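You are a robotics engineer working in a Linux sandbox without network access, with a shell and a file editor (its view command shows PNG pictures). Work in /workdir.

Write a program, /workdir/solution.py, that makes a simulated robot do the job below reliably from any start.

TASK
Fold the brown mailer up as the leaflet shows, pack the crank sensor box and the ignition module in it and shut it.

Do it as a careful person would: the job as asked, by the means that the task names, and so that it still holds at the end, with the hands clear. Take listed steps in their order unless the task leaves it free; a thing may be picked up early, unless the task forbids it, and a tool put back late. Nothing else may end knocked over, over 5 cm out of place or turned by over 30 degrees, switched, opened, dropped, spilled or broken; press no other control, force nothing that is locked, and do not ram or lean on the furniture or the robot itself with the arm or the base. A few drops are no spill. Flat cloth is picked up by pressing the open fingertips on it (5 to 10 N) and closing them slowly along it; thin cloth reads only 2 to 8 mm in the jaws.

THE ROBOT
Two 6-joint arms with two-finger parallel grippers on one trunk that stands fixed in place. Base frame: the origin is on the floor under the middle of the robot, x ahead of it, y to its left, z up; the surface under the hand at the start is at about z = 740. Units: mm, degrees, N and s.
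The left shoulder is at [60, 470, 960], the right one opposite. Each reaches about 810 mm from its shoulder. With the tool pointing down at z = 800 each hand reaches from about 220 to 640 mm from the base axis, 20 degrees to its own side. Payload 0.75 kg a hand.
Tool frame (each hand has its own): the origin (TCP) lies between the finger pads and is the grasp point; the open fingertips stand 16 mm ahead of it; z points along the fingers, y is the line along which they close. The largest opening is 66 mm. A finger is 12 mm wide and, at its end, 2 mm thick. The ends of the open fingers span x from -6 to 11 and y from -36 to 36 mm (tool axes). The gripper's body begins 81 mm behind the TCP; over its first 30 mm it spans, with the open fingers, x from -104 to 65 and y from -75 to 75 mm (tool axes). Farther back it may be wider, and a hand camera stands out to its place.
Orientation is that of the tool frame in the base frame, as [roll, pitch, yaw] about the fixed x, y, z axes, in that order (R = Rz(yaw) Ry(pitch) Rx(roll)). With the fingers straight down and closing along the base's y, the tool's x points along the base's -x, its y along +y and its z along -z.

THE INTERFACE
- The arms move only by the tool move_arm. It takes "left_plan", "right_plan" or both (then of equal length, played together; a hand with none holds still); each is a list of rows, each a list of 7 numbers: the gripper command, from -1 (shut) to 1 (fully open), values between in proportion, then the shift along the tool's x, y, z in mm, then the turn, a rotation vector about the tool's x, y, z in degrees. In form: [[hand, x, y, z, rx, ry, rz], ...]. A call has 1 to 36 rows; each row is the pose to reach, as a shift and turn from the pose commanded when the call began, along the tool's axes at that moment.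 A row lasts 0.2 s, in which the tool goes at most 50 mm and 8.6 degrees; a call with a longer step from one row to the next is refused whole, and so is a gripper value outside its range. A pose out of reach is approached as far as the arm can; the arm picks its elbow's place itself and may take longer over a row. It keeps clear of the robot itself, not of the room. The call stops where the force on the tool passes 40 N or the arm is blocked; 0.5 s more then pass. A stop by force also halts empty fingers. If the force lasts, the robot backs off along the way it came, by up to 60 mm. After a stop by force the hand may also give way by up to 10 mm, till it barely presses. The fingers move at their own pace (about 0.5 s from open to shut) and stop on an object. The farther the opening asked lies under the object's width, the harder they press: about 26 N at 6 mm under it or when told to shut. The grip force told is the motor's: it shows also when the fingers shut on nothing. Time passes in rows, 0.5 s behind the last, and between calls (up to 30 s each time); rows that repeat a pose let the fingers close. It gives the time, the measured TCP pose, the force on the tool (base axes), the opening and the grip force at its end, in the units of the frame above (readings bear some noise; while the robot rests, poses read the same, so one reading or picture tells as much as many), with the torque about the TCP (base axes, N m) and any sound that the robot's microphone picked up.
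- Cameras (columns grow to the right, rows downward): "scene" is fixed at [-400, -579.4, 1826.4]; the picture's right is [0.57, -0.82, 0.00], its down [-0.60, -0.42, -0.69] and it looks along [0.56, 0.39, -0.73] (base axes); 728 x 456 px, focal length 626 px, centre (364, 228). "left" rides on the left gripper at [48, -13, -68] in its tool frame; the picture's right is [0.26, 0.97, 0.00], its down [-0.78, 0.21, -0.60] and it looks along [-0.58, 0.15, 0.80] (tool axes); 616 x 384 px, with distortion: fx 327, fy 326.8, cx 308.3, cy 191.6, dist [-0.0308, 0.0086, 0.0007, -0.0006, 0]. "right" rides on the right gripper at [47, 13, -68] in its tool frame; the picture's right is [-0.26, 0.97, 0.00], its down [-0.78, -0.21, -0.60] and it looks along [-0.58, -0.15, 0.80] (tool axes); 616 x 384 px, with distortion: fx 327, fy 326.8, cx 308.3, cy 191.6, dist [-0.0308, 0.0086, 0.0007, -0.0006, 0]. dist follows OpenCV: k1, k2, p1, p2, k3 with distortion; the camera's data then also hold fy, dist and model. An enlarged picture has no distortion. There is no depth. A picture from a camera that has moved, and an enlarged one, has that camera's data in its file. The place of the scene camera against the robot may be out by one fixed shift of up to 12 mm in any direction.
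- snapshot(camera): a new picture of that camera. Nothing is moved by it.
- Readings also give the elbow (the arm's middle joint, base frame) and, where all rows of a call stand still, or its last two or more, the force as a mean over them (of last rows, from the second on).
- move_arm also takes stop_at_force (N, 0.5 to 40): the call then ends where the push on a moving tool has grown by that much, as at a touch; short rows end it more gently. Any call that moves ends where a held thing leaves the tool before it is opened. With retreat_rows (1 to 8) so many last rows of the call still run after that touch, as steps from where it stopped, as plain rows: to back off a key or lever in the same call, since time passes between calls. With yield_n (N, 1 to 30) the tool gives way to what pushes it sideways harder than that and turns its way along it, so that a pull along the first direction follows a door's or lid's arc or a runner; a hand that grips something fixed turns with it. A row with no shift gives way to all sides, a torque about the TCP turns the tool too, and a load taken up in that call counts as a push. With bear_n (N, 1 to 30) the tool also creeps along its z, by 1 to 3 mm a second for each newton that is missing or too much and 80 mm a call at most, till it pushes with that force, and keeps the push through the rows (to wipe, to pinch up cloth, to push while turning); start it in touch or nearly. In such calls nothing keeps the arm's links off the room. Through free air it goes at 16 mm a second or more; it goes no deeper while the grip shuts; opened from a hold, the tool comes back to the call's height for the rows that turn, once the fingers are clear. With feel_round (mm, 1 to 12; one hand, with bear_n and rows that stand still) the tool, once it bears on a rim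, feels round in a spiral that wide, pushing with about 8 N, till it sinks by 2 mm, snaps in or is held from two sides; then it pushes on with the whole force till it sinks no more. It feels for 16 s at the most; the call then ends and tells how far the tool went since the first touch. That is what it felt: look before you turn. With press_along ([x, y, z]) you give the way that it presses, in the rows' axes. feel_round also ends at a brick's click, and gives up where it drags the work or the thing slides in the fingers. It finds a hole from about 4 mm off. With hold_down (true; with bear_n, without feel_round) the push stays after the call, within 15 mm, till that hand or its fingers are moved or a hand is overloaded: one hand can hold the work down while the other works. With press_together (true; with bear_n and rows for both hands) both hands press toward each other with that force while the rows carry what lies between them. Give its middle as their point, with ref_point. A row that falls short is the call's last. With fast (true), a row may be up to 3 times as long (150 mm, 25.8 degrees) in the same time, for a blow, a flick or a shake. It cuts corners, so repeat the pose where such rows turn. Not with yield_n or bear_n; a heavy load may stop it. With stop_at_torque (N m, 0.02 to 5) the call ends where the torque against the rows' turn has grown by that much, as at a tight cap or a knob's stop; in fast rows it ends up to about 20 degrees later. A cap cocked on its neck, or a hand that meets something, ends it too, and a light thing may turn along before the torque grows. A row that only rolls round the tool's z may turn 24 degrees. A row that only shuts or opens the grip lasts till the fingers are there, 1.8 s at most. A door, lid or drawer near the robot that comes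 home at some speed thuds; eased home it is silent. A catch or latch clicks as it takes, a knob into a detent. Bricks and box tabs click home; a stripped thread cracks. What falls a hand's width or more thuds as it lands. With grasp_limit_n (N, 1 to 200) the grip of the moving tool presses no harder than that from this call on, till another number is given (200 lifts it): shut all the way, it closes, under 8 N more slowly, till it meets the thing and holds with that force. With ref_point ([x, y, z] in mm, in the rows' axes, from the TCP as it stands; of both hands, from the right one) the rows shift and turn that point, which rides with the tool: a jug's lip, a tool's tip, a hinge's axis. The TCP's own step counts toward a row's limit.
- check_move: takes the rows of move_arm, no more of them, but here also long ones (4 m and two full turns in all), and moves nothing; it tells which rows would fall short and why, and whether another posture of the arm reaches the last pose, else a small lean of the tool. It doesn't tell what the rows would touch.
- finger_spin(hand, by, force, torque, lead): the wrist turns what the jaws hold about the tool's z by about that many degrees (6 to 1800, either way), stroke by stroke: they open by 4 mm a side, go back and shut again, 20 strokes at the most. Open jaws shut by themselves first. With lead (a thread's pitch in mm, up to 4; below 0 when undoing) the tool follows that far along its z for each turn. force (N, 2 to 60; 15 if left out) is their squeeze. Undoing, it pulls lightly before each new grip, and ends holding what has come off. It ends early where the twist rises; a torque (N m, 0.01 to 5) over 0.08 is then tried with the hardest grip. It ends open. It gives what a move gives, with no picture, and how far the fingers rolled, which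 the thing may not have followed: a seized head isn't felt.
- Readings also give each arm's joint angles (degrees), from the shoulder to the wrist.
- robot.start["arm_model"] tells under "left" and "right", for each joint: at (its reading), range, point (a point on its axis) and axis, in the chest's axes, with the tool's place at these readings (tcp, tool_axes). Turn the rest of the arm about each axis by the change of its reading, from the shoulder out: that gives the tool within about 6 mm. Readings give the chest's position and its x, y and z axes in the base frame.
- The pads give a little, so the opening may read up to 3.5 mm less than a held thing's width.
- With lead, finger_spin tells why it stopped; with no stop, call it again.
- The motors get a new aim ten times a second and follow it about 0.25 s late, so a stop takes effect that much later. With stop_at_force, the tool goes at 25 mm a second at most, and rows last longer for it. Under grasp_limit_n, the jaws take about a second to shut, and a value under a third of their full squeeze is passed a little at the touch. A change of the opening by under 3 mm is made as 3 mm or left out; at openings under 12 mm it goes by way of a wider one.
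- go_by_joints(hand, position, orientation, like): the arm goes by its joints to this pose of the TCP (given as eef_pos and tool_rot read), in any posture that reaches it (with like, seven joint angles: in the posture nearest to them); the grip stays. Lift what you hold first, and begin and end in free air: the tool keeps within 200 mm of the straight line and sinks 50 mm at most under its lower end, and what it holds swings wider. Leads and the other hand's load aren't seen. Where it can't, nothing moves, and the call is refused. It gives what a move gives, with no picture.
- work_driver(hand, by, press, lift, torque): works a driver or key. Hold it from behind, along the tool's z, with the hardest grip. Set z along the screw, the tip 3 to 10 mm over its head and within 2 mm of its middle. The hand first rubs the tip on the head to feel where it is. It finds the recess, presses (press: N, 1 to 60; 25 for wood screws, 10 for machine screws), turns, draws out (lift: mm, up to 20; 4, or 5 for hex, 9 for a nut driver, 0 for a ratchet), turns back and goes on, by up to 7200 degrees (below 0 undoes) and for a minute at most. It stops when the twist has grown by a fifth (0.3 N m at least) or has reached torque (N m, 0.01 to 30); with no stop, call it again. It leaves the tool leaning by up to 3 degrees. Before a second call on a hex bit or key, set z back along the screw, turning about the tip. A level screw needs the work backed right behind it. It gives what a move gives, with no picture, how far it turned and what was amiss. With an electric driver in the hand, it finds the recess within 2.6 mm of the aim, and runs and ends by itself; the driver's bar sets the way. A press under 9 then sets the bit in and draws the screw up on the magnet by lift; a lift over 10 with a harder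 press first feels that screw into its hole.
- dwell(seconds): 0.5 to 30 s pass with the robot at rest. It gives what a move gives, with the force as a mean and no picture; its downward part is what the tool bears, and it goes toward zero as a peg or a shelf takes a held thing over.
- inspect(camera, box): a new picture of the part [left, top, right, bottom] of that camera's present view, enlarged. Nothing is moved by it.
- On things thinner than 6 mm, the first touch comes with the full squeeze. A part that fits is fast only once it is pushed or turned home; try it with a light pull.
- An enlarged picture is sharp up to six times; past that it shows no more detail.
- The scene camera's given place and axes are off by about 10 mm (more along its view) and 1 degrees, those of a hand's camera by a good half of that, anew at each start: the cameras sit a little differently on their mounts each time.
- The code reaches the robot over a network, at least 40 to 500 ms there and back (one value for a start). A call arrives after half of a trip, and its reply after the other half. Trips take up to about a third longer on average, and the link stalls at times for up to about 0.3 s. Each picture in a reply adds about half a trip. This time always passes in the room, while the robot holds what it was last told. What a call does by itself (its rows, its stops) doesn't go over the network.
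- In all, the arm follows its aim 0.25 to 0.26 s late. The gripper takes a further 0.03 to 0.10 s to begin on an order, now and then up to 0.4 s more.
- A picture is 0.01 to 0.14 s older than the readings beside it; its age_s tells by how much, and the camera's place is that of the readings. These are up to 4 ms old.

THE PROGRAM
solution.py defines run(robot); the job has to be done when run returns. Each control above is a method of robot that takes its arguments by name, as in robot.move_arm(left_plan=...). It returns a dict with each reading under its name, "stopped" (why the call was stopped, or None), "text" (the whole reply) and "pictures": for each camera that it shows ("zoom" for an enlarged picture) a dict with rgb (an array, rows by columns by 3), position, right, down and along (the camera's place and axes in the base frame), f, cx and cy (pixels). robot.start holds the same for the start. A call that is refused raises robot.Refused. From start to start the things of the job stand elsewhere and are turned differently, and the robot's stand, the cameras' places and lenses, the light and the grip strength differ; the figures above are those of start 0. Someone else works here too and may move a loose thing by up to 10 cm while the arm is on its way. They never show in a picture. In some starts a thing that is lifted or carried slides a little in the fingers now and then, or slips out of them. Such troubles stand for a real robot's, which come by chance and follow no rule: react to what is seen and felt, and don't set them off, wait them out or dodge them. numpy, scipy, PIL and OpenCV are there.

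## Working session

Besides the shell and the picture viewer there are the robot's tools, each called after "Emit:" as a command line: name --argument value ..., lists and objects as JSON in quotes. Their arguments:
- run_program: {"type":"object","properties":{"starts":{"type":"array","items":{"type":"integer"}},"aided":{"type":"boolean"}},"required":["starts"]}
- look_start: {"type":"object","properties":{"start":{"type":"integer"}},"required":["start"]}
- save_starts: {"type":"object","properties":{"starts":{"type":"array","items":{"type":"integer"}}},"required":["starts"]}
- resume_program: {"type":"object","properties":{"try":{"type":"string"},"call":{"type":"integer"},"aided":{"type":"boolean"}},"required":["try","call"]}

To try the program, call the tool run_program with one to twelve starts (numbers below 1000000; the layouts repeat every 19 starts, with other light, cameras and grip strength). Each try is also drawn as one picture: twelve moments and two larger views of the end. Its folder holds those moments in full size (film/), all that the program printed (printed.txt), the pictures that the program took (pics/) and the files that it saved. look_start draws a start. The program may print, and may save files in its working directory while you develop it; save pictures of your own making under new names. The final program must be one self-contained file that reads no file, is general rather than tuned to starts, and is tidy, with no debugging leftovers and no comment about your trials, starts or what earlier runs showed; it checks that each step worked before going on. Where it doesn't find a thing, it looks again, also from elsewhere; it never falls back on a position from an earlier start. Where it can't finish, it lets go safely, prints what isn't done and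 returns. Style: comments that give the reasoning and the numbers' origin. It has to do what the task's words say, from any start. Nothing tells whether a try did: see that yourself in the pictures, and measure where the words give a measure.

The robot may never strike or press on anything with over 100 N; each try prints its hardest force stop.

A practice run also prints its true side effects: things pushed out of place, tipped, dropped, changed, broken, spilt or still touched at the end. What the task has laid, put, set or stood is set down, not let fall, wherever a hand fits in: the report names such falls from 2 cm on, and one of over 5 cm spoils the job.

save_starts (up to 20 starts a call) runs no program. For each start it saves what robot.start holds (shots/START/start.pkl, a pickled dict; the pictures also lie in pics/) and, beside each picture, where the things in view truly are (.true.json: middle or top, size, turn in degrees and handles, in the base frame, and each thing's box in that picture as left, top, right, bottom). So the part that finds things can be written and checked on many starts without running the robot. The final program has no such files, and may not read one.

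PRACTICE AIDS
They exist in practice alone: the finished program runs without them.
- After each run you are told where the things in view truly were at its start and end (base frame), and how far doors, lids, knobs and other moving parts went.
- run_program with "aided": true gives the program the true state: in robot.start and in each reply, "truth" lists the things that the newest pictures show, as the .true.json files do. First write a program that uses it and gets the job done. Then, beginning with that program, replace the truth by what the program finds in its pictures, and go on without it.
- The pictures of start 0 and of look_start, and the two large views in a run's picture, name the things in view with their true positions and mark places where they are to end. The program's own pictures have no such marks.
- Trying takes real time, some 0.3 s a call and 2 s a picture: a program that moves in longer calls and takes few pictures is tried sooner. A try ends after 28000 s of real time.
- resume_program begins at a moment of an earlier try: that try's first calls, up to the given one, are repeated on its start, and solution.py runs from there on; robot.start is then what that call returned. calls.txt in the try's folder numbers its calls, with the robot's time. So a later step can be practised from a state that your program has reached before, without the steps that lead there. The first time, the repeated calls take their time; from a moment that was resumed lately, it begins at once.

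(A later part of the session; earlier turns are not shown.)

```bash
cd /workdir && cat src/f_steps.py
```

```text
# ------------------------------------------------------------------------------------ holding down
# The card weighs next to nothing, so each fold needs the other hand to bear on it. Each hold comes
# from a side that keeps the gripper's body out of the way of the panel being folded. The pushes stay
# well below the 40 N at which the robot stops, because friction in the joints adds to the reading.

BACKING_Y = 40  # how near its middle the left hand can get behind the box


def bear_down(arm, force, *way):
    """Go the given way to a pose that touches the card, and push down there."""
    touch = way[-1]
    arm.jump(way[0])
    arm.go(*way[:-1], touch.moved(11 * UP))
    arm.settle()
    arm.go(touch.moved(2 * UP), Pose(push=-force / 2 * UP), Pose(push=-force * UP), step=5)


def hold_lid(arm):
    rot = aim(-55, 50)
    bear_down(arm, 28, Pose(vec(150, 60, 120), rot, OPEN), Pose(vec(175, 30, CARD), rot))


def hold_front_wall(arm):
    rot = aim(-90, 90, 90)
    bear_down(arm, 13, Pose(vec(-70, 0, 100), rot, OPEN), Pose(vec(-86, 0, 40)), Pose(vec(-88, 0, CARD)))


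def hold_floor_edge(arm):
    bear_down(arm, 22, Pose(vec(-32, 100, 90), aim(-90, 43), 30), Pose(vec(-32, 76, CARD)))


def hold_side_panel(arm):
    side = arm.side
    bear_down(arm, 28, Pose(vec(0, side * 175, 90), aim(-90 * side, 50), OPEN), Pose(vec(0, side * 152, CARD)))


def hold_floor(arm):
    """Between the standing walls, leaning away from the lid and from the other hand."""
    rot = rx(-6 * arm.side) @ aim(0, 80, 180)
    touch = Pose(vec(-4, arm.side * 38, CARD), rot, 0)
    bear_down(arm, 22, Pose(vec(-60, arm.side * 190, 130), rot, 0), touch.moved(-110 * rot[:, 2]),
              touch.moved(-60 * rot[:, 2]), touch)


def hold_near_wall(arm):
    side = arm.side
    bear_down(arm, 20, Pose(vec(-15, side * 120, 130), aim(-90 * side, 55), 30), Pose(vec(-15, side * 90, 67)))


def hold_far_wall(arm):
    """Right under the wing that the other hand folds: held anywhere else, the box turns or tips. The
    fingertips' end edges lie across the narrow top of the wall."""
    far = -arm.side
    bear_down(arm, 22, Pose(vec(-70, -far * 100, 140), aim(30 * far, 48, 90 * far), 0), Pose(vec(-40, far * 80, 100)),
              Pose(vec(-12, far * 91, 66)))


def back_up(arm):
    """Shut fingers stand behind the back wall, since curling the tuck flap pushes the box away."""
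    arm.jump(Pose(vec(75, 190, 110), aim(-112, 42, -90)))
    arm.go(Pose(gap=0), Pose(vec(74, 130, 55)), Pose(vec(70, BACKING_Y, 50)))
    arm.settle()
    arm.go(Pose(vec(60, BACKING_Y, 50)), step=4)


def let_go(arm):
    if arm.hold:
        arm.hold = None
        arm.go(Pose(push=ZERO))
        arm.retrace()
        arm.jump(lookout(arm))


def drag_way(arm, shift, turn):
    """The way of upright fingers that stand on a flat part of the blank while it is shifted and turned."""
    mailer = arm.rig.mailer
    for x, y in ((0, 193), (0, 140), (84, 108), (170, 100), (84, 20)):
        spot, rot = vec(x, arm.side * y, CARD), mailer.axes.T @ aim(0, 90)
        way = [Pose(share * shift + rz(share * turn) @ spot, rz(share * turn) @ rot) for share in (0, 0.5, 1)]
        # Nearer than x = 265, the gripper's camera would meet the robot's stand.
        if all(arm.reaches(pose.moved(70 * UP)) and arm.reaches(pose) and mailer.to_base(pose).tip[0] > 265
               for pose in way):
            return way
    raise Failed("the blank lies out of reach")


def slide_mailer(rig, place):
    """Drag the blank to a place with both hands."""
    change = place - rig.mailer.place
    ways = {arm: drag_way(arm, rig.mailer.axes.T @ vec(*change[:2], 0), change[2]) for arm in rig.arms.values()}
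    for arm, poses in ways.items():
        arm.jump(poses[0].moved(70 * UP))
    rig.go({arm: [poses[0].moved(9 * UP)._replace(gap=40)] for arm, poses in ways.items()})
    rig.go({arm: [poses[0], Pose(push=-12 * UP), Pose()] for arm, poses in ways.items()}, step=5)
    rig.go({arm: poses[1:] for arm, poses in ways.items()}, step=12, turn=3)
    for _ in range(3):  # the table's friction holds the soft arms back: lead them by what is missing
        lags = {arm: (poses[-1].tip - arm.actual.tip) * vec(1, 1, 0) for arm, poses in ways.items()}
        if max(map(norm, lags.values())) < 3:
            break
        rig.go({arm: [arm.aimed.moved(lag)] for arm, lag in lags.items()}, step=12)
    stands = {arm: Pose(vec(*arm.actual.tip[:2], CARD)) for arm in ways}
    rig.go({arm: [pose, Pose(push=ZERO), pose.moved(70 * UP)] for arm, pose in stands.items()})
    rig.mailer.place = place
    for arm in ways:
        arm.jump(lookout(arm))


# ----------------------------------------------------------------------------- front and back wall

def slant(out, angle):
    """The direction in which a panel runs from its crease when it is raised by `angle`."""
    s, c = sin_cos(angle)
    return c * out + s * UP


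def arc(hinge, out, radius, angle, behind):
    """The point `behind` a raised panel's middle plane, at `radius` from its crease."""
    return hinge + radius * slant(out, angle) + behind * slant(out, angle - 90)


def catch_edge(arm, edge, out, rot):
    """No finger fits under flat card. So the outer fingertip slides along the table against the card's edge,
    and pushes hard enough for friction to carry the edge up."""
    def at(beyond, z):
        return finger_at(edge + beyond * out + z * UP, rot, OPEN, out)

    arm.jump(at(9, 80))
    arm.go(at(9, 9))
    arm.settle()
    arm.go(at(5, 0.5), Pose(push=-7 * UP), at(-2, 0.5), *(Pose(push=-10 * out - down * UP) for down in (7, 7, 5, 2)),
           step=3)


def wedge(y, z, pitch=30):
    """The lower finger as a wedge, in line with the right wing."""
    return finger_at(vec(181, y, z), aim(90, pitch, 90), OPEN, -UP, ZERO)


def lift_wing(arm):
    """Turn the right wing up, as a handle for the big panels: their own edges slip off the finger. Friction
    takes it just far enough to leave a gap; then a finger wedges under it."""
    rot, hinge, length = aim(90, 80, 90), vec(181, -WING_HINGE_Y, CARD / 2), 53.5

    def lifting(angle):
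        push = -ramp(angle, (1, 6), (10, 18)) * slant(-Y, angle) + min(4, 0.4 * angle) * slant(-Y, angle + 90)
        return finger_at(arc(hinge, -Y, length - 2.5, angle, 1), rot, OPEN, -Y, push)

    catch_edge(arm, vec(181, -WING_HINGE_Y - length, 0), -Y, rot)
    for angles in np.split(np.arange(1.7, 55, 1.7), range(12, 32, 4)):
        arm.go(*map(lifting, angles))
        _, y, z = arm.actual.finger(-Y) - hinge
        if atan(z, -y) > 27:  # it also reads so once the edge has slipped off
            break
    arm.go(arm.aimed.moved(15 * slant(-Y, angles[-1])).pushing(ZERO), step=8)
    arm.shift(40 * UP)
    reach_under_wing(arm, -118)
    arm.go(*(wedge(*arc(hinge, -Y, 36, angle, 1.5)[1:]).pushing(3 * UP) for angle in range(10, 46, 5)), hold=2)
    arm.go(wedge(-165, 40, 40), step=12)


def under_wing(hinge, angle):
    """The lower finger under the right wing, with all that lies beyond `hinge` raised by `angle`."""
    rot = aim(90, ramp(angle, (0, 15, 40), (30, 15, 6)), 90 - 0.85 * angle)
    point = vec(181, ramp(angle, (0, 20), (-102, -92)), CARD)
    return finger_at(about(hinge, ry(-angle), point), rot, OPEN, ry(-angle) @ -UP)


def reach_under_wing(arm, y=-102):
    arm.jump(wedge(-175, 80, 40))
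    arm.go(wedge(-165, 40, 40), wedge(-155, 10, 32))
    arm.settle()
    arm.go(wedge(-148, 1).pushing(-2 * UP), wedge(-128, 1).pushing(-2 * UP), wedge(y, 2), step=8)


def crease_front_wall(arm):
    """Swing the whole blank up about the front crease while the other hand holds the front wall. This
    leaves the wall standing at some 25 degrees, enough for a finger to get under it."""
    reach_under_wing(arm)
    arm.go(*(under_wing(FRONT_HINGE, angle) for angle in (2, 5, 10, 20, 30, 40, 50, 60, 69)), step=15)
    arm.go(*(under_wing(FRONT_HINGE, angle) for angle in (55, 45, 35, 27)), step=20)
    let_go(arm.other)
    arm.go(*(under_wing(FRONT_HINGE, angle) for angle in (20, 10, 5, 0)), step=15)
    arm.shift(-60 * Y)
    arm.shift(60 * UP)


def raise_back_wall(arm):
    reach_under_wing(arm)
    way = [under_wing(BACK_HINGE, angle) for angle in (2, 5, 10, 20, 30, 40, 50, 60, 70, 80, 90, 100)]
    arm.go(*way, Pose(under_wing(BACK_HINGE, 114).tip), step=15)
    arm.rig.wait(5)  # a crease creeps while it is held, and keeps more of its bend
    arm.go(*way[:5:-1], step=20)
    arm.shift(-70 * Y)


def overbend(arm, pose, hinge, out):
    """Press a wall down to 150 degrees, from where it springs back to upright. Its ears lie on the side
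    panels by then and resist, so the push is raised till the angle is reached, and eased before they buckle."""
    for force in (6, 12, 17, 21, 25, 28, 31):
        arm.go(pose.pushing(force * slant(out, 240)), hold=1)
        lever = arm.actual.tip - hinge
        if atan(lever[2], lever @ out) > 146.5:  # the fingertips trail the wall's middle plane by 3 degrees
            break
    arm.go(pose.pushing(max(force - 8, 3) * slant(out, 240)))
    arm.rig.wait(8)


def fold_back_wall(arm):
    """Shut fingers push from behind: first on the lid, then, as it goes over, on the wall itself."""
    def behind(angle, y=None, radius=None):
        y = y or ramp(angle, (95, 115, 125, 142), (-90, -75, -50, 0))
        radius = radius or ramp(angle, (40, 80, 110, 130), (100, 118, 118, 54))
        rot = aim(ramp(angle, (50, 100, 130, 145), (90, 105, 110, 125)), ramp(angle, (50, 100, 145), (12, 25, 60)), 35)
        return Pose(arc(BACK_HINGE, X, radius, angle, 2.5) + y * Y, rot, 0, ZERO)

    first = arm.rig.mailer.angles["back"] - 10
    arm.jump(behind(first)._replace(tip=vec(60, -200, 130)))
    arm.go(behind(first, -170), behind(first))
    arm.go(*map(behind, np.r_[np.linspace(first, 110, 8), np.linspace(114, 142, 9)]), step=15)
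    overbend(arm, behind(146), BACK_HINGE, X)
    arm.go(*(behind(angle, y, 54) for angle, y in np.linspace((140, -1), (90, -70), 8)),
           behind(74, -75, 60), behind(68, -170, 75), step=15)


def fold_front_wall(arm):
    """The open fingers push on either side of the thumb notch."""
    def behind(angle):
        point = arc(FRONT_HINGE, -X, ramp(angle, (50, 100), (55, 57)), angle, ramp(angle, (36, 70, 100), (11, 6, 2)))
        return Pose(point, aim(0, ramp(angle, (40, 90, 148), (78, 55, 58))), 50, ZERO)

    arm.jump(behind(36)._replace(tip=vec(-110, -170, 130)))
    arm.go(behind(36)._replace(tip=vec(-122, 0, 110)), Pose(vec(-122, 0, 20)))
    arm.go(*map(behind, np.linspace(36, 140, 14)), step=15)
    overbend(arm, behind(146), FRONT_HINGE, -X)
    arm.go(*map(behind, np.linspace(140, 75, 9)), Pose(vec(-85, 0, 70)), Pose(vec(-85, -170, 120)), step=15)


def flatten_wing(arm):
    """The wing that served as a handle would stand in the side wall's way: bend it back as with pliers."""
    rot, hinge, grasp = aim(90, 18), vec(54, -WING_HINGE_Y, 125), vec(54, -94, 125)
    way = [Pose(about(hinge, rz(angle), grasp), rz(angle) @ rot) for angle in np.linspace(0, 20, 5)]
    arm.jump(Pose(vec(48, -190, 145), rot))
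    arm.go(Pose(vec(48, -150, 135), gap=50), Pose(grasp - 2 * X))
    arm.grip(0)
    arm.go(*way)
    arm.rig.wait(6)
    arm.go(*way[::-1])
    arm.grip(50)
    arm.go(Pose(vec(48, -170, 125)))


# -------------------------------------------------------------------------------------------- ears

def fold_ear(arm, end):
    """Fold an ear of the front (`end` -1) or the back wall (+1). The finger pads stick to the card, so they
    follow the ear's own arc."""
    side = arm.side

    def on_ear(angle, z, behind, radius=34):
        s, c = sin_cos(angle)
        return vec(end * (54 - radius * s + behind * c), side * (EAR_HINGE_Y + radius * c + behind * s), z)

    def sweep(angle):  # pushing low keeps the ear's bottom corner from digging into the side panel
        point = on_ear(angle, 14, ramp(angle, (-40, 0, 60), (8, 4, 2)), ramp(angle, (-40, 0), (42, 36)))
        return finger_at(point, aim(-90 * side, 35), ramp(angle, (-40, 10, 60, 100), (60, 40, 20, 12)), end * X)

    def squeeze(angle, spare=16):  # the other finger backs the wall, `spare` behind its middle plane
        point = on_ear(angle, 23, 2.5)
        return finger_at(point, aim(-90 * side, 27), abs(point[0] - end * 54) + spare, -end * X)

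    first = sweep(-40)  # overbending the wall leaves its ears bent outward
    arm.jump(first._replace(tip=vec(-60, side * 190, 80)))
    arm.go(first._replace(tip=vec(first.tip[0], side * 160, 20)))
    arm.settle()
    arm.go(first, *map(sweep, np.arange(-20, 111, 13)), step=10)
    arm.go(*map(sweep, (95, 80, 65, 50)), sweep(50).moved(20 * side * Y), squeeze(35).moved(15 * side * Y),
           squeeze(35), step=15)
    arm.go(*map(squeeze, (48, 62, 76, 90, 105, 120)), step=10)
    arm.go(squeeze(122, 7), squeeze(128, 3), squeeze(138, 2), squeeze(148, 1), squeeze(158, 1), step=10)
    arm.rig.wait(4)
    arm.go(squeeze(140, 1), squeeze(125, 1), squeeze(115, 2), squeeze(105, 6), squeeze(90), squeeze(80),
           squeeze(80).moved(70 * side * Y), step=15)
    arm.go(Pose(vec(0, side * 175, 90)))


def nudge_wall(arm, end):
    """A crease has friction, so a wall that was pushed outward stays so. Its ears would then stand too high
    for the side walls to roll over them; a push from outside brings it back."""
    def at(x, y, z=45):
        return Pose(vec(end * x, arm.side * y, z), aim(-90 * arm.side, 27), 0)

    arm.jump(at(0, 175, 90))
    arm.go(at(0, 175, 90), at(85, 125), at(85, 78))
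    arm.go(at(66, 78), at(56, 78), step=4, hold=1)
    arm.go(at(70, 78), at(70, 125), step=12)
    arm.go(at(0, 175, 90))


# -------------------------------------------------------------------------------------- side walls

def across_side(side, pitch, gap, y, z, lean=0.0):
    """The jaws open across a side wall's creases, with the tip of the lower or outer finger at (y, z)."""
    return finger_at(vec(0, side * y, z), aim(-90 * side, pitch, -90 * side) @ ry(-lean), gap, side * Y - UP, ZERO)


def curl_side(arm):
    """Lift the side panel's edge till its creases keep a curl that a finger fits under. More than that would
    soften the inner wall's crease, which then would bend before the top one when the wall is rolled in."""
    side, length = arm.side, 130
    out, hinge, rot = side * Y, vec(0, side * SIDE_HINGE_Y, CARD / 2), aim(-90 * side, 80, -90 * side)

    def lifting(angle):  # the panel curls, so its edge comes nearer to the crease
        radius = length - ramp(angle, (0, 12, 30), (2.5, 4, 10))
        push = -ramp(angle, (0, 5), (11, 12)) * slant(out, angle)
        return finger_at(arc(hinge, out, radius, angle, 1), rot, OPEN, out, push)

    def chord():
        return norm((arm.actual.finger(out) - hinge)[1:])

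    catch_edge(arm, (SIDE_HINGE_Y + length) * out, out, rot)
    arm.go(*map(lifting, np.arange(0.5, 4.1, 0.5)))
    straight = chord()
    arm.go(*map(lifting, range(5, 13)))
    for angle in np.arange(13.5, 32, 1.5):
        arm.go(lifting(angle))
        if chord() < straight - 6:  # a curl of 35 degrees
            break
    arm.rig.wait(4)
    arm.go(lifting(angle / 2), lifting(angle / 2).moved(15 * out).pushing(ZERO), step=6)
    arm.go(across_side(side, 75, OPEN, 240, 60))


def raise_side(arm):
    """Lift the side panel from below till it leans on the ears; it springs back to about 50 degrees."""
    side = arm.side

    def under(angle):  # 37 mm beyond the top strip, where the inner wall is ahead of the outer by the curl
        inner = angle + ramp(angle, (0, 15, 85, 94), (23, 38, 38, 46))
        point = arc(vec(0, SIDE_HINGE_Y, CARD / 2) + 66 * slant(Y, angle), Y, 37, inner, 2)
        return across_side(side, 30, 45, *point[1:])

    arm.jump(across_side(side, 30, OPEN, 250, 80))
    arm.go(across_side(side, 30, OPEN, 245, 25), across_side(side, 30, OPEN, 240, 8))
    arm.settle()
    arm.go(across_side(side, 30, OPEN, 232, 5), across_side(side, 30, 50, 196, 5), step=12)
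    arm.go(*map(under, (0, 5, 10, 20, 30, 40, 50, 60, 70, 80, 88, 94)), step=15)
    arm.rig.wait(6)
    arm.go(*map(under, (85, 70, 55, 45)), across_side(side, 30, 45, 230, 70), step=15)


def roll_side(arm):
    """One finger holds the outer wall upright while the other rolls the inner wall over the ears. Then both
    squeeze the double wall and slide down it, which clicks its tabs into the floor."""
    side, clicks = arm.side, arm.rig.clicks
    lean = 23  # keeps the gripper's body off the lid

    def rolling(angle):
        # The inner finger draws away from the top crease all the way, so that this crease bends first.
        reach = ramp(angle, (30, 90, 125, 150, 180), (27, 33, 40, 45, 50))
        trail = ramp(angle, (125, 180), (5, 8))
        _, y, z = vec(0, SIDE_HINGE_Y, RIM) + reach * slant(Y, 90 + angle - trail) + 2 * slant(Y, angle)
        outer = vec(SIDE_HINGE_Y + 2, min(45, z - ramp(angle, (125, 180), (6, 0))))
        pitch = atan(outer[0] - y, z - outer[1])
        pose = across_side(side, pitch, norm(outer - (y, z)) - 0.6, *outer, ramp(pitch, (50, 80), (0, lean)))
        return pose.pushing(-ramp(angle, (100, 150), (0, 5)) * UP)

    def astride(pitch, z):
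        return Pose(vec(0, side * 90, z), across_side(side, pitch, 0, 0, 0, lean).rot)

    near = across_side(side, 24, 40, 230, 25)
    raising = [across_side(side, 24, 40, 160, 25), across_side(side, 20, 50, 135, 28),
               across_side(side, 18, 50, 115, 38), *map(rolling, (35, 50, 65, 80, 95))]
    lowering = [*map(rolling, (105, 115, 125, 135, 145, 152))]
    ready = across_side(side, 94, 26, SIDE_HINGE_Y + 2, 24, lean)
    arm.jump(across_side(side, 24, OPEN, 260, 80))
    arm.go(across_side(side, 24, OPEN, 260, 40), near)
    for way in (raising, lowering):
        arm.go(*way, step=10, turn=4, hold=1)
    for _ in range(TRIES):
        arm.go(ready, turn=4, hold=1, grasp_limit_n=200)
        arm.go(across_side(side, 94, 10, SIDE_HINGE_Y + 2, 24, lean)._replace(gap=0), hold=2)
        if arm.gap > 12:  # more than the three plies: the tabs drag on the floor
            arm.go(astride(85, 24), astride(94, 24), turn=2, hold=1)
        arm.go(astride(92, 24)._replace(gap=7), hold=3, grasp_limit_n=7)
        if arm.rig.reply[arm.name + "_gripper_force"] < 14:  # else the fingers would not slide
            arm.go(astride(92, 10).pushing(-8 * UP), step=3, hold=1)
        if arm.rig.clicks > clicks:  # the ears are now held between the plies
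            arm.rig.mailer.lock({("top", side): 86, ("inner", side): 94, ("front ear", side): 90,
                                 ("back ear", side): 90})
            arm.go(Pose(gap=OPEN, push=ZERO), hold=3, grasp_limit_n=200)
            arm.go(Pose(vec(0, side * 95, 110)), Pose(vec(-20, side * 170, 130)))
            return
        arm.go(Pose(gap=26, push=ZERO), hold=2)
    # Lifted straight off, the fingers would take the springing wall and the whole box with them.
    arm.go(ready, *lowering[::-1], *raising[::-1], near, step=10, turn=4, grasp_limit_n=200)


# --------------------------------------------------------------------------------------------- lid

def on_lid(opening, radius, outside):
    """The point `outside` the middle plane of the lid, which is open by `opening`."""
    return arc(LID_HINGE, X, radius, 180 - opening, outside)


def on_tuck(opening, bend, radius, outside):
    return arc(on_lid(opening, LID_LENGTH, 0), X, radius, 180 - opening + bend, outside)


def fold_tuck(arm):
    """Take the tuck flap from the side and bend it as with pliers. It is left at about 65 degrees, so that
    it will press against the front wall and keep the lid shut."""
    side, opening, top = arm.side, 91, 115

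    def pliers(bend, gap, y=68):
        rot = rz(side * ramp(bend, (45, 100), (0, 13))) @ ry(opening - 90 - bend) @ aim(-90 * side, 0, 180)
        return Pose(on_tuck(opening, bend, 33, 0) + side * y * Y, rot, gap)

    arm.jump(pliers(0, 50, 170))
    arm.go(pliers(0, 50, 110))
    arm.settle()
    arm.go(pliers(0, 50))
    arm.grip(0)
    arm.go(*(pliers(bend, 0) for bend in (5, 10, 20, 30, 45, 60, 75, 90, 105, top)), turn=5)
    arm.rig.wait(5)
    arm.go(*(pliers(bend, 0) for bend in (105, 90, 0.6 * top)))
    arm.grip(30)
    arm.go(pliers(0.6 * top, 30, 180))


def fold_wing(arm):
    """One finger sweeps the wing round, then the other backs the lid and both squeeze."""
    side = arm.side

    def squeeze(angle, spare=16):
        s, c = sin_cos(angle)
        behind, radius = ramp(angle, (0, 30, 60), (9, 5, 2.5)), ramp(angle, (60, 120), (45, 40))
        point = vec(55 - radius * s + behind * c, side * (WING_HINGE_Y + radius * c + behind * s), 114)
        return finger_at(point, aim(-90 * side, 27), max(55 - point[0], 0) + spare, -X)

    arm.jump(squeeze(-25).moved(vec(0, side * 70, 20)))
    arm.go(squeeze(-25).moved(30 * side * Y))
    arm.settle()
    arm.go(*map(squeeze, np.arange(-25, 48, 12)), step=7)
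    arm.go(*map(squeeze, np.arange(60, 121, 15)), step=10)
    arm.go(squeeze(122, 7), squeeze(128, 3), squeeze(138, 2), squeeze(147, 1), squeeze(156, 1), step=10)
    arm.rig.wait(5)
    arm.go(squeeze(138, 1), squeeze(120, 2), squeeze(105, 6), squeeze(90), squeeze(75),
           squeeze(75).moved(70 * side * Y), step=15)


def tip_lid(arm):
    """A fresh crease is too stiff to be led by the tuck flap, so the lid is first bent half way by its top edge.
    Bearing down there also keeps the box from sliding."""
    def on_edge(opening, force):
        return Pose(on_tuck(opening, 78, 12, 2), aim(0, ramp(opening, (50, 85), (72, 58)), -90), 0, -force * UP)

    opening = 90 - arm.rig.mailer.angles["lid"]
    first = on_edge(opening, 0)
    arm.jump(first.moved(vec(-55, -80, 50)))
    arm.go(first.moved(vec(-20, 0, 35)), first.moved(15 * UP))
    arm.settle()
    arm.go(first, *(on_edge(angle, 6) for angle in np.linspace(opening, 40, 14)), step=8)
    arm.rig.wait(3)
    arm.go(on_edge(50, 0), on_edge(60, 0), on_edge(70, 0).moved(vec(-10, 0, 35)), step=12)


def shut_lid(arm):
    """The jaws straddle the tuck flap's crease: one finger curls the flap in so that it passes inside the front
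    wall, and the other brings the lid down. Then the first swings out over the wall, and the lid is pressed home."""
    def in_line(point, pitch, gap, toward, push):  # with the hand that backs the box, which would else turn
        return finger_at(point + BACKING_Y * Y, rx(16) @ aim(0, pitch, -90), gap, toward, push)

    def astride(opening, bend, on_flap=4, on_top=0):
        point = on_tuck(opening, bend, 33, 2)
        span = on_lid(opening, LID_LENGTH - 35, 2) - point
        pitch = min(ramp(opening, (50, 85), (80, 58)), 90 - atan(span[2], span[0]))
        gap = min(norm(span) + ramp(opening, (45, 60), (0, 25)), OPEN)  # the far finger must not catch on the crease
        return in_line(point, pitch, gap, -X, on_flap * slant(X, 270 - opening + bend) - on_top * UP)

    def pressing(opening, force):
        pitch, gap = ramp(opening, (14, 25), (85, 55)), ramp(opening, (14, 25), (52, 39))
        return in_line(on_lid(opening, LID_LENGTH - 35, 2), pitch, gap, X, -force * UP)

    def curl(opening):  # at 118 degrees the flap's edge passes 11 mm inside the wall
        return ramp(opening, (40, 60, 88), (118, 104, 90))

    def from_hinge(pose):
        return norm((pose.finger(-X) - LID_HINGE)[::2])

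    angles, backing = arm.rig.mailer.angles, arm.other.actual.tip[0]
    opening, bend = 90 - angles["lid"], angles["tuck"] - 4
    first = astride(opening, bend, 0)
    arm.jump(first.moved(vec(-55, -80, 50)))
    arm.go(first.moved(vec(-25, 0, 35)), first.moved(15 * UP))
    arm.settle()
    curled = max(opening - 2, 50)  # any lower, the flap's edge might meet the front wall as it curls
    curling = np.linspace((opening, bend), (curled, curl(curled)), 6)
    lowering = [(opening, curl(opening)) for opening in np.linspace(curled, 40, 10)]
    arm.go(first, *(astride(*pair) for pair in (*curling, *lowering)), step=8)
    for on_flap in (4, 7, 10, 13):  # both arms give way, so push till the flap is really bent
        arm.go(astride(40, 118, on_flap), hold=1)
        if from_hinge(arm.actual) + arm.other.actual.tip[0] - backing < from_hinge(arm.aimed) + 1:
            break
    for on_top in (5, 9, 13):  # the flap's edge passes the rim at an opening of 31 degrees; the wings rub by then
        arm.go(astride(25, 118, on_flap, on_top), step=4, hold=1)
        if arm.actual.tip[2] < arm.aimed.tip[2] + 3:
            break
    arm.go(*(pressing(opening, on_top) for opening in range(24, 13, -1)), pressing(6, 12), pressing(0, 16), step=5)
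    arm.rig.wait(6)
    arm.go(pressing(0, 0), pressing(10, 0), step=5)
    arm.shift(vec(0, -30, 90))


def press_lid(arm):
    rot = aim(0, 70)
    bear_down(arm, 18, Pose(vec(-40, arm.side * 100, 150), rot, OPEN), Pose(vec(-40, 0, 130)), Pose(vec(-40, 0, RIM)))
    arm.rig.wait(6)
    arm.retrace()
```

```bash
cd /workdir && cat src/c_mailer.py src/e_survey.py; cat dev/hooks.py
```

```text
# ------------------------------------------------------------------------------------- the mailer
# Its cut was measured in calibrated pictures of the flat blank. Corners are (x, y) while it lies flat.

CARD = 3.0  # thickness
PRESSED_CARD = 2.5  # the height read where a fingertip pad presses on it with 12 N
FRONT_HINGE, BACK_HINGE = vec(-54, 0, 1.5), vec(54, 0, 1.5)
EAR_HINGE_Y, WING_HINGE_Y, SIDE_HINGE_Y = 89.8, 82.0, 93.3
RIM = 64.5  # height of the creases along the top of the walls
LID_HINGE, LID_LENGTH = vec(54, 0, RIM), 104.6


class Panel(NamedTuple):
    parent: object
    hinge: np.ndarray  # a point on its crease
    out: np.ndarray  # from the crease toward its free edge
    corners: np.ndarray


def cut_panels():
    def mirrored(half):
        return half + [(x, -y) for x, y in half[::-1]]

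    def panel(parent, hinge, out, corners, scale=(1, 1)):
        return Panel(parent, hinge, out, np.array(corners, float) * scale)

    panels = {
        "floor": panel(None, ZERO, X, mirrored([(-54, 93.3), (54, 93.3)])),
        "front": panel("floor", -54 * X, -X, mirrored([(-54, 89.8), (-117, 89.8), (-117, 10), (-110, 7), (-107, 1)])),
        "back": panel("floor", 54 * X, X, mirrored([(54, 89.8), (117, 89.8)])),
        "lid": panel("back", 117 * X, X, mirrored([(117, 82), (221.6, 82)])),
        "tuck": panel("lid", 221.6 * X, X, mirrored([(221.6, 77.5), (259, 77.5), (268, 75), (275, 68), (277.6, 59)]))}
    ear = [(57, 89.8), (115.3, 89.8), (114, 115), (100, 139), (61, 139), (57, 135)]
    wing = [(120, 82), (214, 82), (197, 135.5), (165, 135.5), (147, 123), (132, 109), (124, 97)]
    outer = [(-55.4, 93.3), (55.4, 93.3), (55.4, 156.3), (-55.4, 156.3)]
    top = [(-51.5, 156.3), (51.5, 156.3), (51.5, 162.9), (-51.5, 162.9)]
    inner = [(51.5, 162.9), (48.7, 223.3), (39, 223.3), (36.5, 226.5), (20, 226.5), (17.5, 223.3)]
    inner += [(-x, y) for x, y in inner[::-1]]
    for side in SIDES:
        out = side * Y
        panels["front ear", side] = panel("front", EAR_HINGE_Y * out, out, ear, (-1, side))
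        panels["back ear", side] = panel("back", EAR_HINGE_Y * out, out, ear, (1, side))
        panels["wing", side] = panel("lid", WING_HINGE_Y * out, out, wing, (1, side))
        panels["outer", side] = panel("floor", SIDE_HINGE_Y * out, out, outer, (1, side))
        panels["top", side] = panel(("outer", side), 156.3 * out, out, top, (1, side))
        panels["inner", side] = panel(("top", side), 162.9 * out, out, inner, (1, side))
    return panels


PANELS = cut_panels()


def map_panels():
    cells = np.full((600, 600), -1, np.int8)
    for index, panel in enumerate(PANELS.values()):
        cv2.fillPoly(cells, [np.int32(np.round(panel.corners[:, ::-1] + 300))], index)
    return cells


PANEL_MAP = map_panels()


def panel_at(points):
    """The number of the panel at each point of the flat blank; -1 beside it."""
    cells = np.int32(np.clip(points + 300.5, 0, 599))
    return PANEL_MAP[cells[..., 0], cells[..., 1]]


class Edges(NamedTuple):
    """Samples along all panels' edges in the flat blank."""
    points: np.ndarray
    normals: np.ndarray  # outward
    panels: np.ndarray
    creases: np.ndarray  # the panel whose crease a sample lies on; -1 on a cut


def sample_edges(spacing=4.0):
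    names, samples = list(PANELS), []
    for index, (name, panel) in enumerate(PANELS.items()):
        turning = np.sign(cv2.contourArea(panel.corners.astype(np.float32), True))
        for a, b in zip(panel.corners, np.roll(panel.corners, -1, 0)):
            length = norm(b - a)
            along = vec(*(b - a), 0) / length
            normal, count = turning * np.cross(along, UP), int((length - 4) / spacing)
            for i in range(count):  # corners are rounded: keep 2 mm off them
                point = vec(*a, 0) + along * (2 + (i + 0.5) / count * (length - 4))
                beyond = int(panel_at(point + 3 * normal))
                joined = beyond >= 0 and (names[beyond] == panel.parent or PANELS[names[beyond]].parent == name)
                samples.append((point, normal, index, max(index, beyond) if joined else -1))
    return Edges(*map(np.array, zip(*samples)))


EDGES = sample_edges()
ON_OUTLINE = panel_at(EDGES.points + 4 * EDGES.normals) < 0
OUTLINE = EDGES.points[ON_OUTLINE] + CARD * UP, EDGES.normals[ON_OUTLINE]


class Mailer:
    """Where the mailer stands, and how far each panel is folded."""

    def __init__(self):
        self.place = vec(0, 0, 0)  # x, y and yaw in the base frame
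        self.angles = dict.fromkeys(PANELS, 0.0)
        self.locked = set()  # panels that can no longer turn

    def lock(self, angles):
        self.angles.update(angles)
        self.locked.update(angles)

    @property
    def origin(self):
        return vec(*self.place[:2], TABLE)

    @property
    def axes(self):
        return rz(self.place[2])

    def state(self, changed=()):
        """The place and all angles in one vector, with some angles changed."""
        return vec(*self.place, *{**self.angles, **dict(changed)}.values())

    def distance(self, place):
        """How far the corners of its floor are from where they would be at another place, at most."""
        return norm(self.place[:2] - place[:2]) + 108 * abs(np.radians(self.place[2] - place[2]))

    def outline(self):
        """Points round the blank as it lies flat, in the base frame."""
        return self.origin + OUTLINE[0] @ self.axes.T

    def to_base(self, pose):
        tip, rot, gap, push = pose
        axes = self.axes
        return Pose(None if tip is None else self.origin + axes @ tip, None if rot is None else axes @ rot, gap,
                    None if push is None else axes @ push)

    def to_local(self, pose):
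        back = self.axes.T
        return Pose(back @ (pose.tip - self.origin), back @ pose.rot, pose.gap,
                    None if pose.push is None else back @ pose.push)


# ------------------------------------------------------------------------------------- calibration

SIGHT = vec(-0.33, 0, 0.94)  # tool axes: through the jaws, in the part of the picture that they leave free
# Heading, pitch, spin and distance of the left hand's views; the right hand's are mirrored. They were picked
# so that together they pin down all six joint offsets.
CALIBRATION_VIEWS = ((-90, 90, 0, 380), (-10, 60, 0, 320), (10, 50, 90, 300), (-20, 50, -150, 320),
                     (-110, 60, 30, 240), (-110, 60, -60, 280), (-100, 30, -150, 300), (-110, 30, 150, 260))


def stand_aside(arm):
    arm.jump(arm.rig.mailer.to_local(Pose(vec(300, arm.side * 430, TABLE + 250), aim(0, 90))))


def viewpoint(arm, target, heading, pitch, spin, distance):
    """The pose from which the camera sees a point of the base frame."""
    rot = aim(arm.side * heading, pitch, arm.side * spin)
    return arm.rig.mailer.to_local(Pose(target + rot @ (TIP - arm.mount[0] - distance * SIGHT), rot))


def sight_blank(view, reach, yaws):
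    """The flat blank's rough place in this view, and the fine fit; None if it is not there."""
    mailer = view.arm.rig.mailer
    place, share = spot_blank(view, mailer.place, reach, yaws)
    fit = fit_blank(view, place) if share > 0.25 else None
    return fit and (place, fit)


def touch_blank(arm):
    """The joint angles at which the fingertips stand on the card: pictures leave the height least certain."""
    spot = drag_way(arm, ZERO, 0)[0]
    bear_down(arm, 12, spot.moved(70 * UP)._replace(gap=0), spot)
    q = arm.read_joints()
    arm.go(Pose(push=ZERO), spot.moved(70 * UP)._replace(gap=OPEN))
    return q


def calibrate(rig):
    """The readings are off by several degrees, which is some 20 mm at the fingertips. The blank, with its
    known outline, serves as a calibration plate for both arms at once."""
    mailer = rig.mailer
    mailer.place = vec(320, 0, 0)  # the middle of the space that both arms reach
    for arm in rig.arms.values():
        stand_aside(arm)
    for arm in rig.arms.values():
        arm.jump(viewpoint(arm, mailer.origin + vec(30, arm.side * 150, 0), *CALIBRATION_VIEWS[0]))
        balance_white(arm)
        stand_aside(arm)
    for _ in range(TRIES):
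        sightings, touches = [], []
        for arm in rig.arms.values():
            for angles in CALIBRATION_VIEWS:
                pose = viewpoint(arm, mailer.origin + vec(30, arm.side * 30, 0), *angles)
                if not arm.reaches(pose):
                    continue
                arm.jump(pose)
                view = arm.look()
                search = (60, mailer.place[2] + np.arange(-9, 10, 3)) if sightings else (240, np.arange(-60, 61, 3))
                found = sight_blank(view, *search)
                if found:
                    if not sightings:
                        mailer.place = found[0]
                    sightings.append((view, found[1]))
                    adjust(rig, sightings, touches)
            if sum(view.arm is arm for view, _ in sightings) >= len(CALIBRATION_VIEWS) - 2:
                touches.append((arm.side, touch_blank(arm)))
            stand_aside(arm)
        if len(touches) == 2 and adjust(rig, sightings, touches) < 8:  # else the blank was moved meanwhile
            rig.room = mailer.outline()[:, 0].max()
            dev_calibrated(rig, adjust(rig, sightings, touches))  #DEV
            return
    raise Failed("the flat blank could not be measured")


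# ------------------------------------------------------------------------------ following the folds
# The hinged model is fitted to the edges in a picture. Its state is the place, then each panel's angle.

def panel_frames(state):
    """For each panel, the rotation and shift that take its flat points into the base frame."""
    frames = {"floor": (rz(state[2]), vec(*state[:2], TABLE + CARD / 2))}
    for (name, panel), angle in zip(PANELS.items(), state[3:]):
        if panel.parent:
            rot, shift = frames[panel.parent]
            fold = from_rotvec(vec(panel.out[1], -panel.out[0], 0) * angle)
            frames[name] = rot @ fold, shift + rot @ (panel.hinge - fold @ panel.hinge)
    return map(np.array, zip(*frames.values()))


def edge_points(state):
    rots, shifts = panel_frames(state)
    return np.einsum("nij,nj->ni", rots[EDGES.panels], EDGES.points) + shifts[EDGES.panels]


def first_hit(state, eye, points):
    """How far behind each point the ray from the eye through it first meets a panel."""
    rots, shifts = panel_frames(state)
    ranges = norm(points - eye, axis=1)
    starts = np.einsum("pji,pj->pi", rots, eye - shifts)[:, None]
    rays = (points - eye) / ranges[:, None] @ rots
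    far = -starts[..., 2] / np.where(np.abs(rays[..., 2]) < 1e-6, 1e-6, rays[..., 2])
    hit = panel_at(starts[..., :2] + far[..., None] * rays[..., :2]) == np.arange(len(PANELS))[:, None]
    return np.where(hit & (far > 0), far, np.inf).min(0) - ranges


class Contours:
    """The samples of the panels' edges that face a camera and stand out against something farther away."""

    def __init__(self, view, state):
        self.view, camera = view, view.camera()
        points, rots = edge_points(state), next(panel_frames(state))[EDGES.panels]
        out, face, rays = np.einsum("nij,nj->ni", rots, EDGES.normals), rots[..., 2], points - camera[0]
        along = np.cross(out, face)
        aside = np.cross(along, rays)
        aside *= (np.sign((aside * out).sum(1)) / (norm(aside, axis=1) + 1e-9))[:, None]
        behind = first_hit(state, camera[0], points + 3.5 * aside)
        keep = ((first_hit(state, camera[0], points - 2 * aside) > -8) & (behind > 10) & (rays @ camera[1][:, 2] > 30)
                & ((EDGES.creases < 0) | (np.abs(state[3:][EDGES.creases]) > 45)))
        self.indices, self.points, self.aside = np.flatnonzero(keep), points[keep], aside[keep]
        self.on_card = np.isfinite(behind[keep])
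        self.pixels, self.across = view.edge_normals(camera, self.points, along[keep], self.aside)
        # The card's two faces end this many pixels off its middle plane; a cut that is turned away shows one.
        ends = view.project(camera, self.points + CARD / 2 * face[keep])
        self.outer = np.abs(((ends - self.pixels) * self.across).sum(1))
        self.inner = self.outer * np.sign((out * rays).sum(1))[keep]

    def evidence(self, steps):
        """How much the picture looks like an edge of card at `steps` pixels across each sample, from 0 to 1;
        -0.5 where the card is missing, and NaN where an arm hides it."""
        view = self.view

        def at(offsets):
            return self.pixels[:, None] + (steps + offsets[:, None])[..., None] * self.across[:, None]

        def contrast(offsets):
            before, after = at(offsets - 0.8), at(offsets + 0.8)
            shade, tan = (sample(image, before) - sample(image, after) for image in (view.shade, view.tan))
            return np.hypot(shade, 2 * tan)

        strength = (contrast(self.inner) + contrast(self.outer)) / 2
        inside, outside = sample(view.card, at(self.inner - 2.2)), sample(view.card, at(self.outer + 2.2))
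        likeness = strength / (strength + 0.15) * np.where((outside > 0) == self.on_card[:, None], 1, 0.6)
        return np.where((inside == 0) | (outside == 0), np.nan, np.where(inside > 0, likeness, -0.5))


def agreement(view, state, slack=1):
    """What the samples in sight say for a state, with edges allowed `slack` pixels off, and their number."""
    evidence = Contours(view, state).evidence(np.arange(-slack, slack + 0.1))
    clear = ~np.isnan(evidence).all(1)
    return (np.nanmax(evidence[clear], 1) - 0.35).sum(), clear.sum()


def scan_place(view, state, reach, turn):
    """The state with the place that best has card just inside its silhouette and none just outside."""
    edges = Contours(view, state)
    probes = np.vstack([edges.points - 5 * edges.aside, (edges.points + 5 * edges.aside)[~edges.on_card]])[::2]
    signs = np.r_[np.ones(len(edges.points)), -np.ones((~edges.on_card).sum())][::2]
    middle, offsets = vec(*state[:2], 0), np.arange(-reach, reach + 1, 6)
    shifts = np.array([(x, y, 0) for x in offsets for y in offsets])
    best = (-np.inf,)
    for yaw in np.arange(-turn, turn + 1, 4):
        turned = middle + (probes - middle) @ rz(yaw).T
        scores = sample(view.card, view.project(view.camera(), turned + shifts[:, None])) @ signs
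        best = max(best, (scores.max(), *shifts[scores.argmax(), :2], yaw))
    return np.r_[state[:3] + best[1:], state[3:]]


def scan_angle(view, state, index, angles):
    options = [np.r_[state[:index], angle, state[index + 1:]] for angle in angles]
    return max(options, key=lambda option: agreement(view, option, 2)[0] - 0.02 * abs(option[index] - state[index]))


def refine(view, state, spread):
    """Pull the model onto the edges near it; `spread` tells how far each number of the state may be off."""
    camera, first = view.camera(), state
    for reach in (6, 4, 2.5, 2):  # pixels searched across the edge
        edges, steps = Contours(view, state), np.arange(-reach, reach + 0.1, 0.5)
        offsets, strength = strongest(np.nan_to_num(edges.evidence(steps)), steps)
        good = strength > 0.4
        across = edges.across[good]
        seen = edges.pixels[good] + offsets[good, None] * across

        def miss(change):
            return ((view.project(camera, edge_points(state + change)[edges.indices[good]]) - seen) * across).sum(1)

        for _ in range(2):
            state = state + robust_step(miss, state - first, spread, max(0.8, reach / 3))[0]
    return state


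def fit_mailer(view, hoped):
    """The state that the picture shows, and how well it does so. `hoped` gives the angles of the panels
    that were worked on if all went well; the others have stayed nearly as they were."""
    mailer = view.arm.rig.mailer
    hoped = {name: angle for name, angle in hoped.items() if name not in mailer.locked}
    before, after = mailer.state(), mailer.state(hoped)
    loose = [3 + list(PANELS).index(name) for name in hoped]
    still = [abs(angle) < 0.1 or name in mailer.locked for name, angle in mailer.angles.items()]  # untouched, or held
    spread = np.r_[6, 6, 2, np.where(still, 0.01, 2)]
    is_loose = np.isin(np.arange(len(before)), loose)

    def fit_from(state):
        state = refine(view, state, np.where(is_loose, 0.01, spread))
        for index in loose:
            low, high = sorted((before[index], after[index]))
            state = scan_angle(view, state, index, np.arange(low - 16, high + 17, 4))
        state = refine(view, state, np.where(is_loose, 5, spread))
        return *agreement(view, state), state

    starts = [after, before] if hoped else [before]
    best = max(map(fit_from, starts), key=lambda fit: fit[0])
    if best[0] < 0.17 * (best[1] + 25):  # poor: it may have been moved, by up to 10 cm
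        best = max(best, *(fit_from(scan_place(view, state, 114, 32)) for state in starts), key=lambda fit: fit[0])
    return best[2], best[0] / (best[1] + 25)


def lookout(arm, heading=-90, height=210):
    """Where a free hand waits: clear of the lid and the other hand, with the mailer in view between its fingers."""
    angles = arm.rig.mailer.angles
    pitch = 76 if angles["inner", arm.side] > 60 else 84
    if angles["lid"] > 75:  # only a low view tells a lid that is home from one that is nearly so
        pitch, height = 44, height - 105
    return Pose(vec(-10, arm.side * 215, height), aim(heading * arm.side, pitch))


def survey(arm, hoped=()):
    """Measure the mailer's place and angles, and tell how far its corners have moved."""
    mailer = arm.rig.mailer
    before = mailer.place
    for heading, height in ((-90, 210), (-90, 270), (-70, 230), (-105, 250)):
        pose = lookout(arm, heading, height)
        if not arm.reaches(pose):
            continue
        arm.jump(pose)
        if arm.gap < OPEN - 3:
            arm.grip(OPEN, hold=1)
        view = arm.look()
        state, quality = fit_mailer(view, dict(hoped))
        dev_survey(view, hoped, state, quality)  #DEV
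        if quality > 0.1:  # true fits reach 0.2 to 0.3, false ones stay near 0
            aimed, mailer.place, mailer.angles = mailer.place, state[:3], dict(zip(PANELS, state[3:]))
            if mailer.distance(aimed) < 25:  # else look once more, from the proper place
                return mailer.distance(before)
    raise Failed("the mailer could not be made out")


# ======== development hooks (not in the final build)
import pickle, os, time as _time
np.set_printoptions(precision=1, suppress=True, linewidth=200)
DEV = dict(n=0, truth=[], log=open("log.txt", "w"), views=[], tag="", resumed=False, t0=_time.process_time())
TRUE_NAMES = {"front": "front wall", "back": "back wall", "lid": "lid", "tuck": "tuck flap"}
for _s, _n in ((1, "left "), (-1, "right ")):
    for _k, _v in (("front ear", "front ear"), ("back ear", "back ear"), ("wing", "lid wing"), ("outer", "outer wall"), ("top", "wall top"), ("inner", "inner wall")):
        TRUE_NAMES[_k, _s] = _n + _v
SHORT = {k: "".join(w[0] for w in v.split()).upper() for k, v in TRUE_NAMES.items()}
def dev_note(*a):
    DEV["log"].write(" ".join(map(str, a)) + "\n"); DEV["log"].flush()
def dev_call(rig, control, arguments, reply):
    DEV["n"] += 1
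    if "truth" in reply: DEV["truth"] = reply["truth"]
    if reply.get("stopped"): dev_note("   STOP", DEV["n"], reply["stopped"][:150])
    if reply.get("heard"): dev_note("   heard", DEV["n"], reply["heard"])
    extra = [k for k in reply if "reach" in k]
    if extra: dev_note("   short", DEV["n"], extra, [reply[k] for k in extra])
    if control != "snapshot":
        DEV.setdefault("moves", []).append((DEV["n"], DEV["tag"], control, {k: v for k, v in reply.items() if k not in ("text", "pictures")},
            {s: (a.goal, a.true_pose(a.read_joints())) for s, a in rig.arms.items()}, rig.mailer.place.copy()))
def true_state(truth):
    T = {t["name"].replace("brown mailer ", ""): t for t in truth}
    P = {"front wall": (-54, 0), "back wall": (54, 0), "left outer wall": (0, 93.3), "right outer wall": (0, -93.3)}
    a = [P[k] for k in P if k in T]; b = [T[k]["pivot"][:2] for k in P if k in T]
    if "brown mailer" in T: a.append((0, 0)); b.append(T["brown mailer"]["centre"][:2])
    place = None
    if len(a) >= 2 and np.ptp(a, axis=0).max() > 90:
        a, b = np.array(a, float), np.array(b, float)
        yaw = np.degrees(np.angle((((b - b.mean(0)) @ [1, 1j]) * ((a - a.mean(0)) @ [1, 1j]).conj()).sum()))
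        place = vec(*(b.mean(0) - rz(yaw)[:2, :2] @ a.mean(0)), yaw)
    return place, {k: T[v]["now"] for k, v in TRUE_NAMES.items() if v in T}, T
def dev_view(view):
    rig = view.arm.rig
    DEV["views"].append(dict(n=DEV["n"], tag=DEV["tag"], side=view.arm.side, q=view.q, gap=view.gap, mount=view.arm.mount, cast=view.arm.cast, truth=DEV["truth"],
        lens={k: v for k, v in view.lens.items() if k != "rgb"}, errors={s: a.errors.copy() for s, a in rig.arms.items()},
        joints={s: a.read_joints() for s, a in rig.arms.items()}, gaps={s: a.gap for s, a in rig.arms.items()},
        gauge=getattr(rig, 'gauge', None), place=rig.mailer.place.copy(), angles=dict(rig.mailer.angles), locked=set(rig.mailer.locked)))
    dev_save()
def dev_save():
    pickle.dump(DEV["views"], open("views.pkl", "wb"))
def dev_flat(view, camera, seen, misses):
    DEV.setdefault("flat", []).append(int((np.abs(misses) < 1).sum()))
def dev_calibrated(rig, worst):
    place = np.mean([p for p in (true_state(v["truth"])[0] for v in DEV["views"][-8:]) if p is not None] or [rig.mailer.place], 0)
    rig.gauge = (place, rig.mailer.place.copy())
    dev_note("CAL", round(worst, 1), len(DEV.get("flat")), rig.mailer.place, "off", rig.mailer.place - place, "L", rig.left.errors[:6], "R", rig.right.errors[:6])
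def gauged(rig, place):
    if place is None: return None
    a, b = rig.gauge
    return vec(*(b[:2] + rz(b[2] - a[2])[:2, :2] @ (place[:2] - a[:2])), place[2] + b[2] - a[2])
def angle_text(angles, old=None):
    return " ".join(f"{SHORT[k]}={v:.0f}" for k, v in angles.items() if k in SHORT and (abs(v) > 2.5 if old is None else abs(v - old[k]) > 1.5))
def dev_survey(view, hoped, state, quality):
    mailer = view.arm.rig.mailer
    place, angles, T = true_state(DEV["truth"])
    fit = dict(zip(PANELS, state[3:]))
    DEV["views"][-1].update(kind="survey", loose=dict(hoped), fit=state, quality=quality)
    tilt = T.get("brown mailer", {}).get("tilt")
    err = "" if place is None else state[:3] - gauged(view.arm.rig, place)
    moved = state[:3] - mailer.place
    text = " ".join(f"{SHORT[k]}={fit[k]:.0f}" + (f"({angles[k]:.0f})" if k in angles and abs(angles[k] - fit[k]) > 1.5 else "" if k in angles else "?")
                    for k in SHORT if k in dict(hoped) and abs(fit[k]) > 2.5 or abs(fit[k] - mailer.angles[k]) > 2.5 or k in angles and abs(angles[k] - fit[k]) > 4.5)
    dev_note(f"  [{DEV['n']}] q{quality:.2f}", f"moved {moved}" if norm(moved * (1, 1, 2)) > 2.5 else "", f"err {err}" if place is not None and norm(err * (1, 1, 2)) > 2.2 else "", f"tilt {tilt}" if tilt else "", text)
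def dev_item(view, item, centre, reach, base, place, score):
    DEV["views"][-1].update(kind="item", item=item.name, centre=centre, reach=reach, base=base)
    t = true_state(DEV["truth"])[2].get(item.name)
    err = ""
    if t:
        e = place - gauged(view.arm.rig, vec(*t["centre"][:2], t["yaw"])); e[2] = wrap(e[2])
        err = f"err {e} z{t['centre'][2]:.0f}" + (f" tilt {t['tilt']}" if t["tilt"] else "")
    dev_note(f"  [{DEV['n']}]", item.name[:5], place, f"{score:.2f}", err)
def dev_step(rig, task, tries):
    DEV["tag"] = task
    dev_note(f"{task}{' AGAIN' if tries else ''} ({DEV['n']}, {rig.reply['time']:.0f}s)")
    state = ({s: {k: (v.__name__ if callable(v) else [tuple(p) for p in v] if k == "trail" else tuple(v) if isinstance(v, Pose) else v) for k, v in a.__dict__.items() if k != "rig"} for s, a in rig.arms.items()},
             dict(rig.mailer.__dict__), {k: v for k, v in rig.__dict__.items() if k not in ("robot", "reply", "mailer", "arms", "left", "right")}, DEV["stage"])
    DEV.setdefault("states", {})[DEV["n"]] = pickle.dumps(state)
    pickle.dump(DEV["states"], open("states.pkl", "wb"))
def dev_skip(rig, stage):
    DEV["stage"] = stage.__name__
    if RESUME and not DEV["resumed"]:
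        arms, mailer, rest, name = pickle.loads(pickle.load(open(f"/workdir/runs/{RESUME[0]}/states.pkl", "rb"))[RESUME[1]])
        if name != stage.__name__: return True
        DEV["resumed"] = True; DEV["n"] = RESUME[1]
        rig.mailer.__dict__.update(mailer); rig.__dict__.update(rest)
        for s, a in rig.arms.items():
            d = arms[s]; d["goal"], d["command"], d["trail"] = Pose(*d["goal"]), Pose(*d["command"]), [Pose(*p) for p in d["trail"]]
            d["hold"] = d["hold"] and globals()[d["hold"]]
            a.__dict__.update(d)
    if STOP_AT == stage.__name__ or DEV.get("stopped"):
        DEV["stopped"] = True
        return True
    return False
def dev_end(rig):
    dev_save(); pickle.dump([(n, t, c, r, {s: tuple(map(tuple, v)) for s, v in g.items()}, p) for n, t, c, r, g, p in DEV.get("moves", [])], open("moves.pkl", "wb"))
    dev_note("END calls", DEV["n"], "t", rig.reply["time"], "cpu", round(_time.process_time() - DEV["t0"]), angle_text(rig.mailer.angles))
_run = run
def run(robot):
    if RESUME:
        import pickle as _p
        st = dict(robot.start); s0 = _p.load(open("/workdir/shots/0/start.pkl", "rb"))
        last = _p.load(open(f"/workdir/runs/{RESUME[0]}/moves.pkl", "rb"))
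        last = [m for m in last if m[0] <= RESUME[1]][-1][3]
        st = {**last, **st, "pictures": s0["pictures"]}
        class R:
            start = st; Refused = robot.Refused
            def __getattr__(s, k): return getattr(robot, k)
        robot_ = R()
    else: robot_ = robot
    try: _run(robot_)
    except Exception:
        import traceback; dev_note(traceback.format_exc()); dev_save(); raise
def dev_roll(L): pass
```

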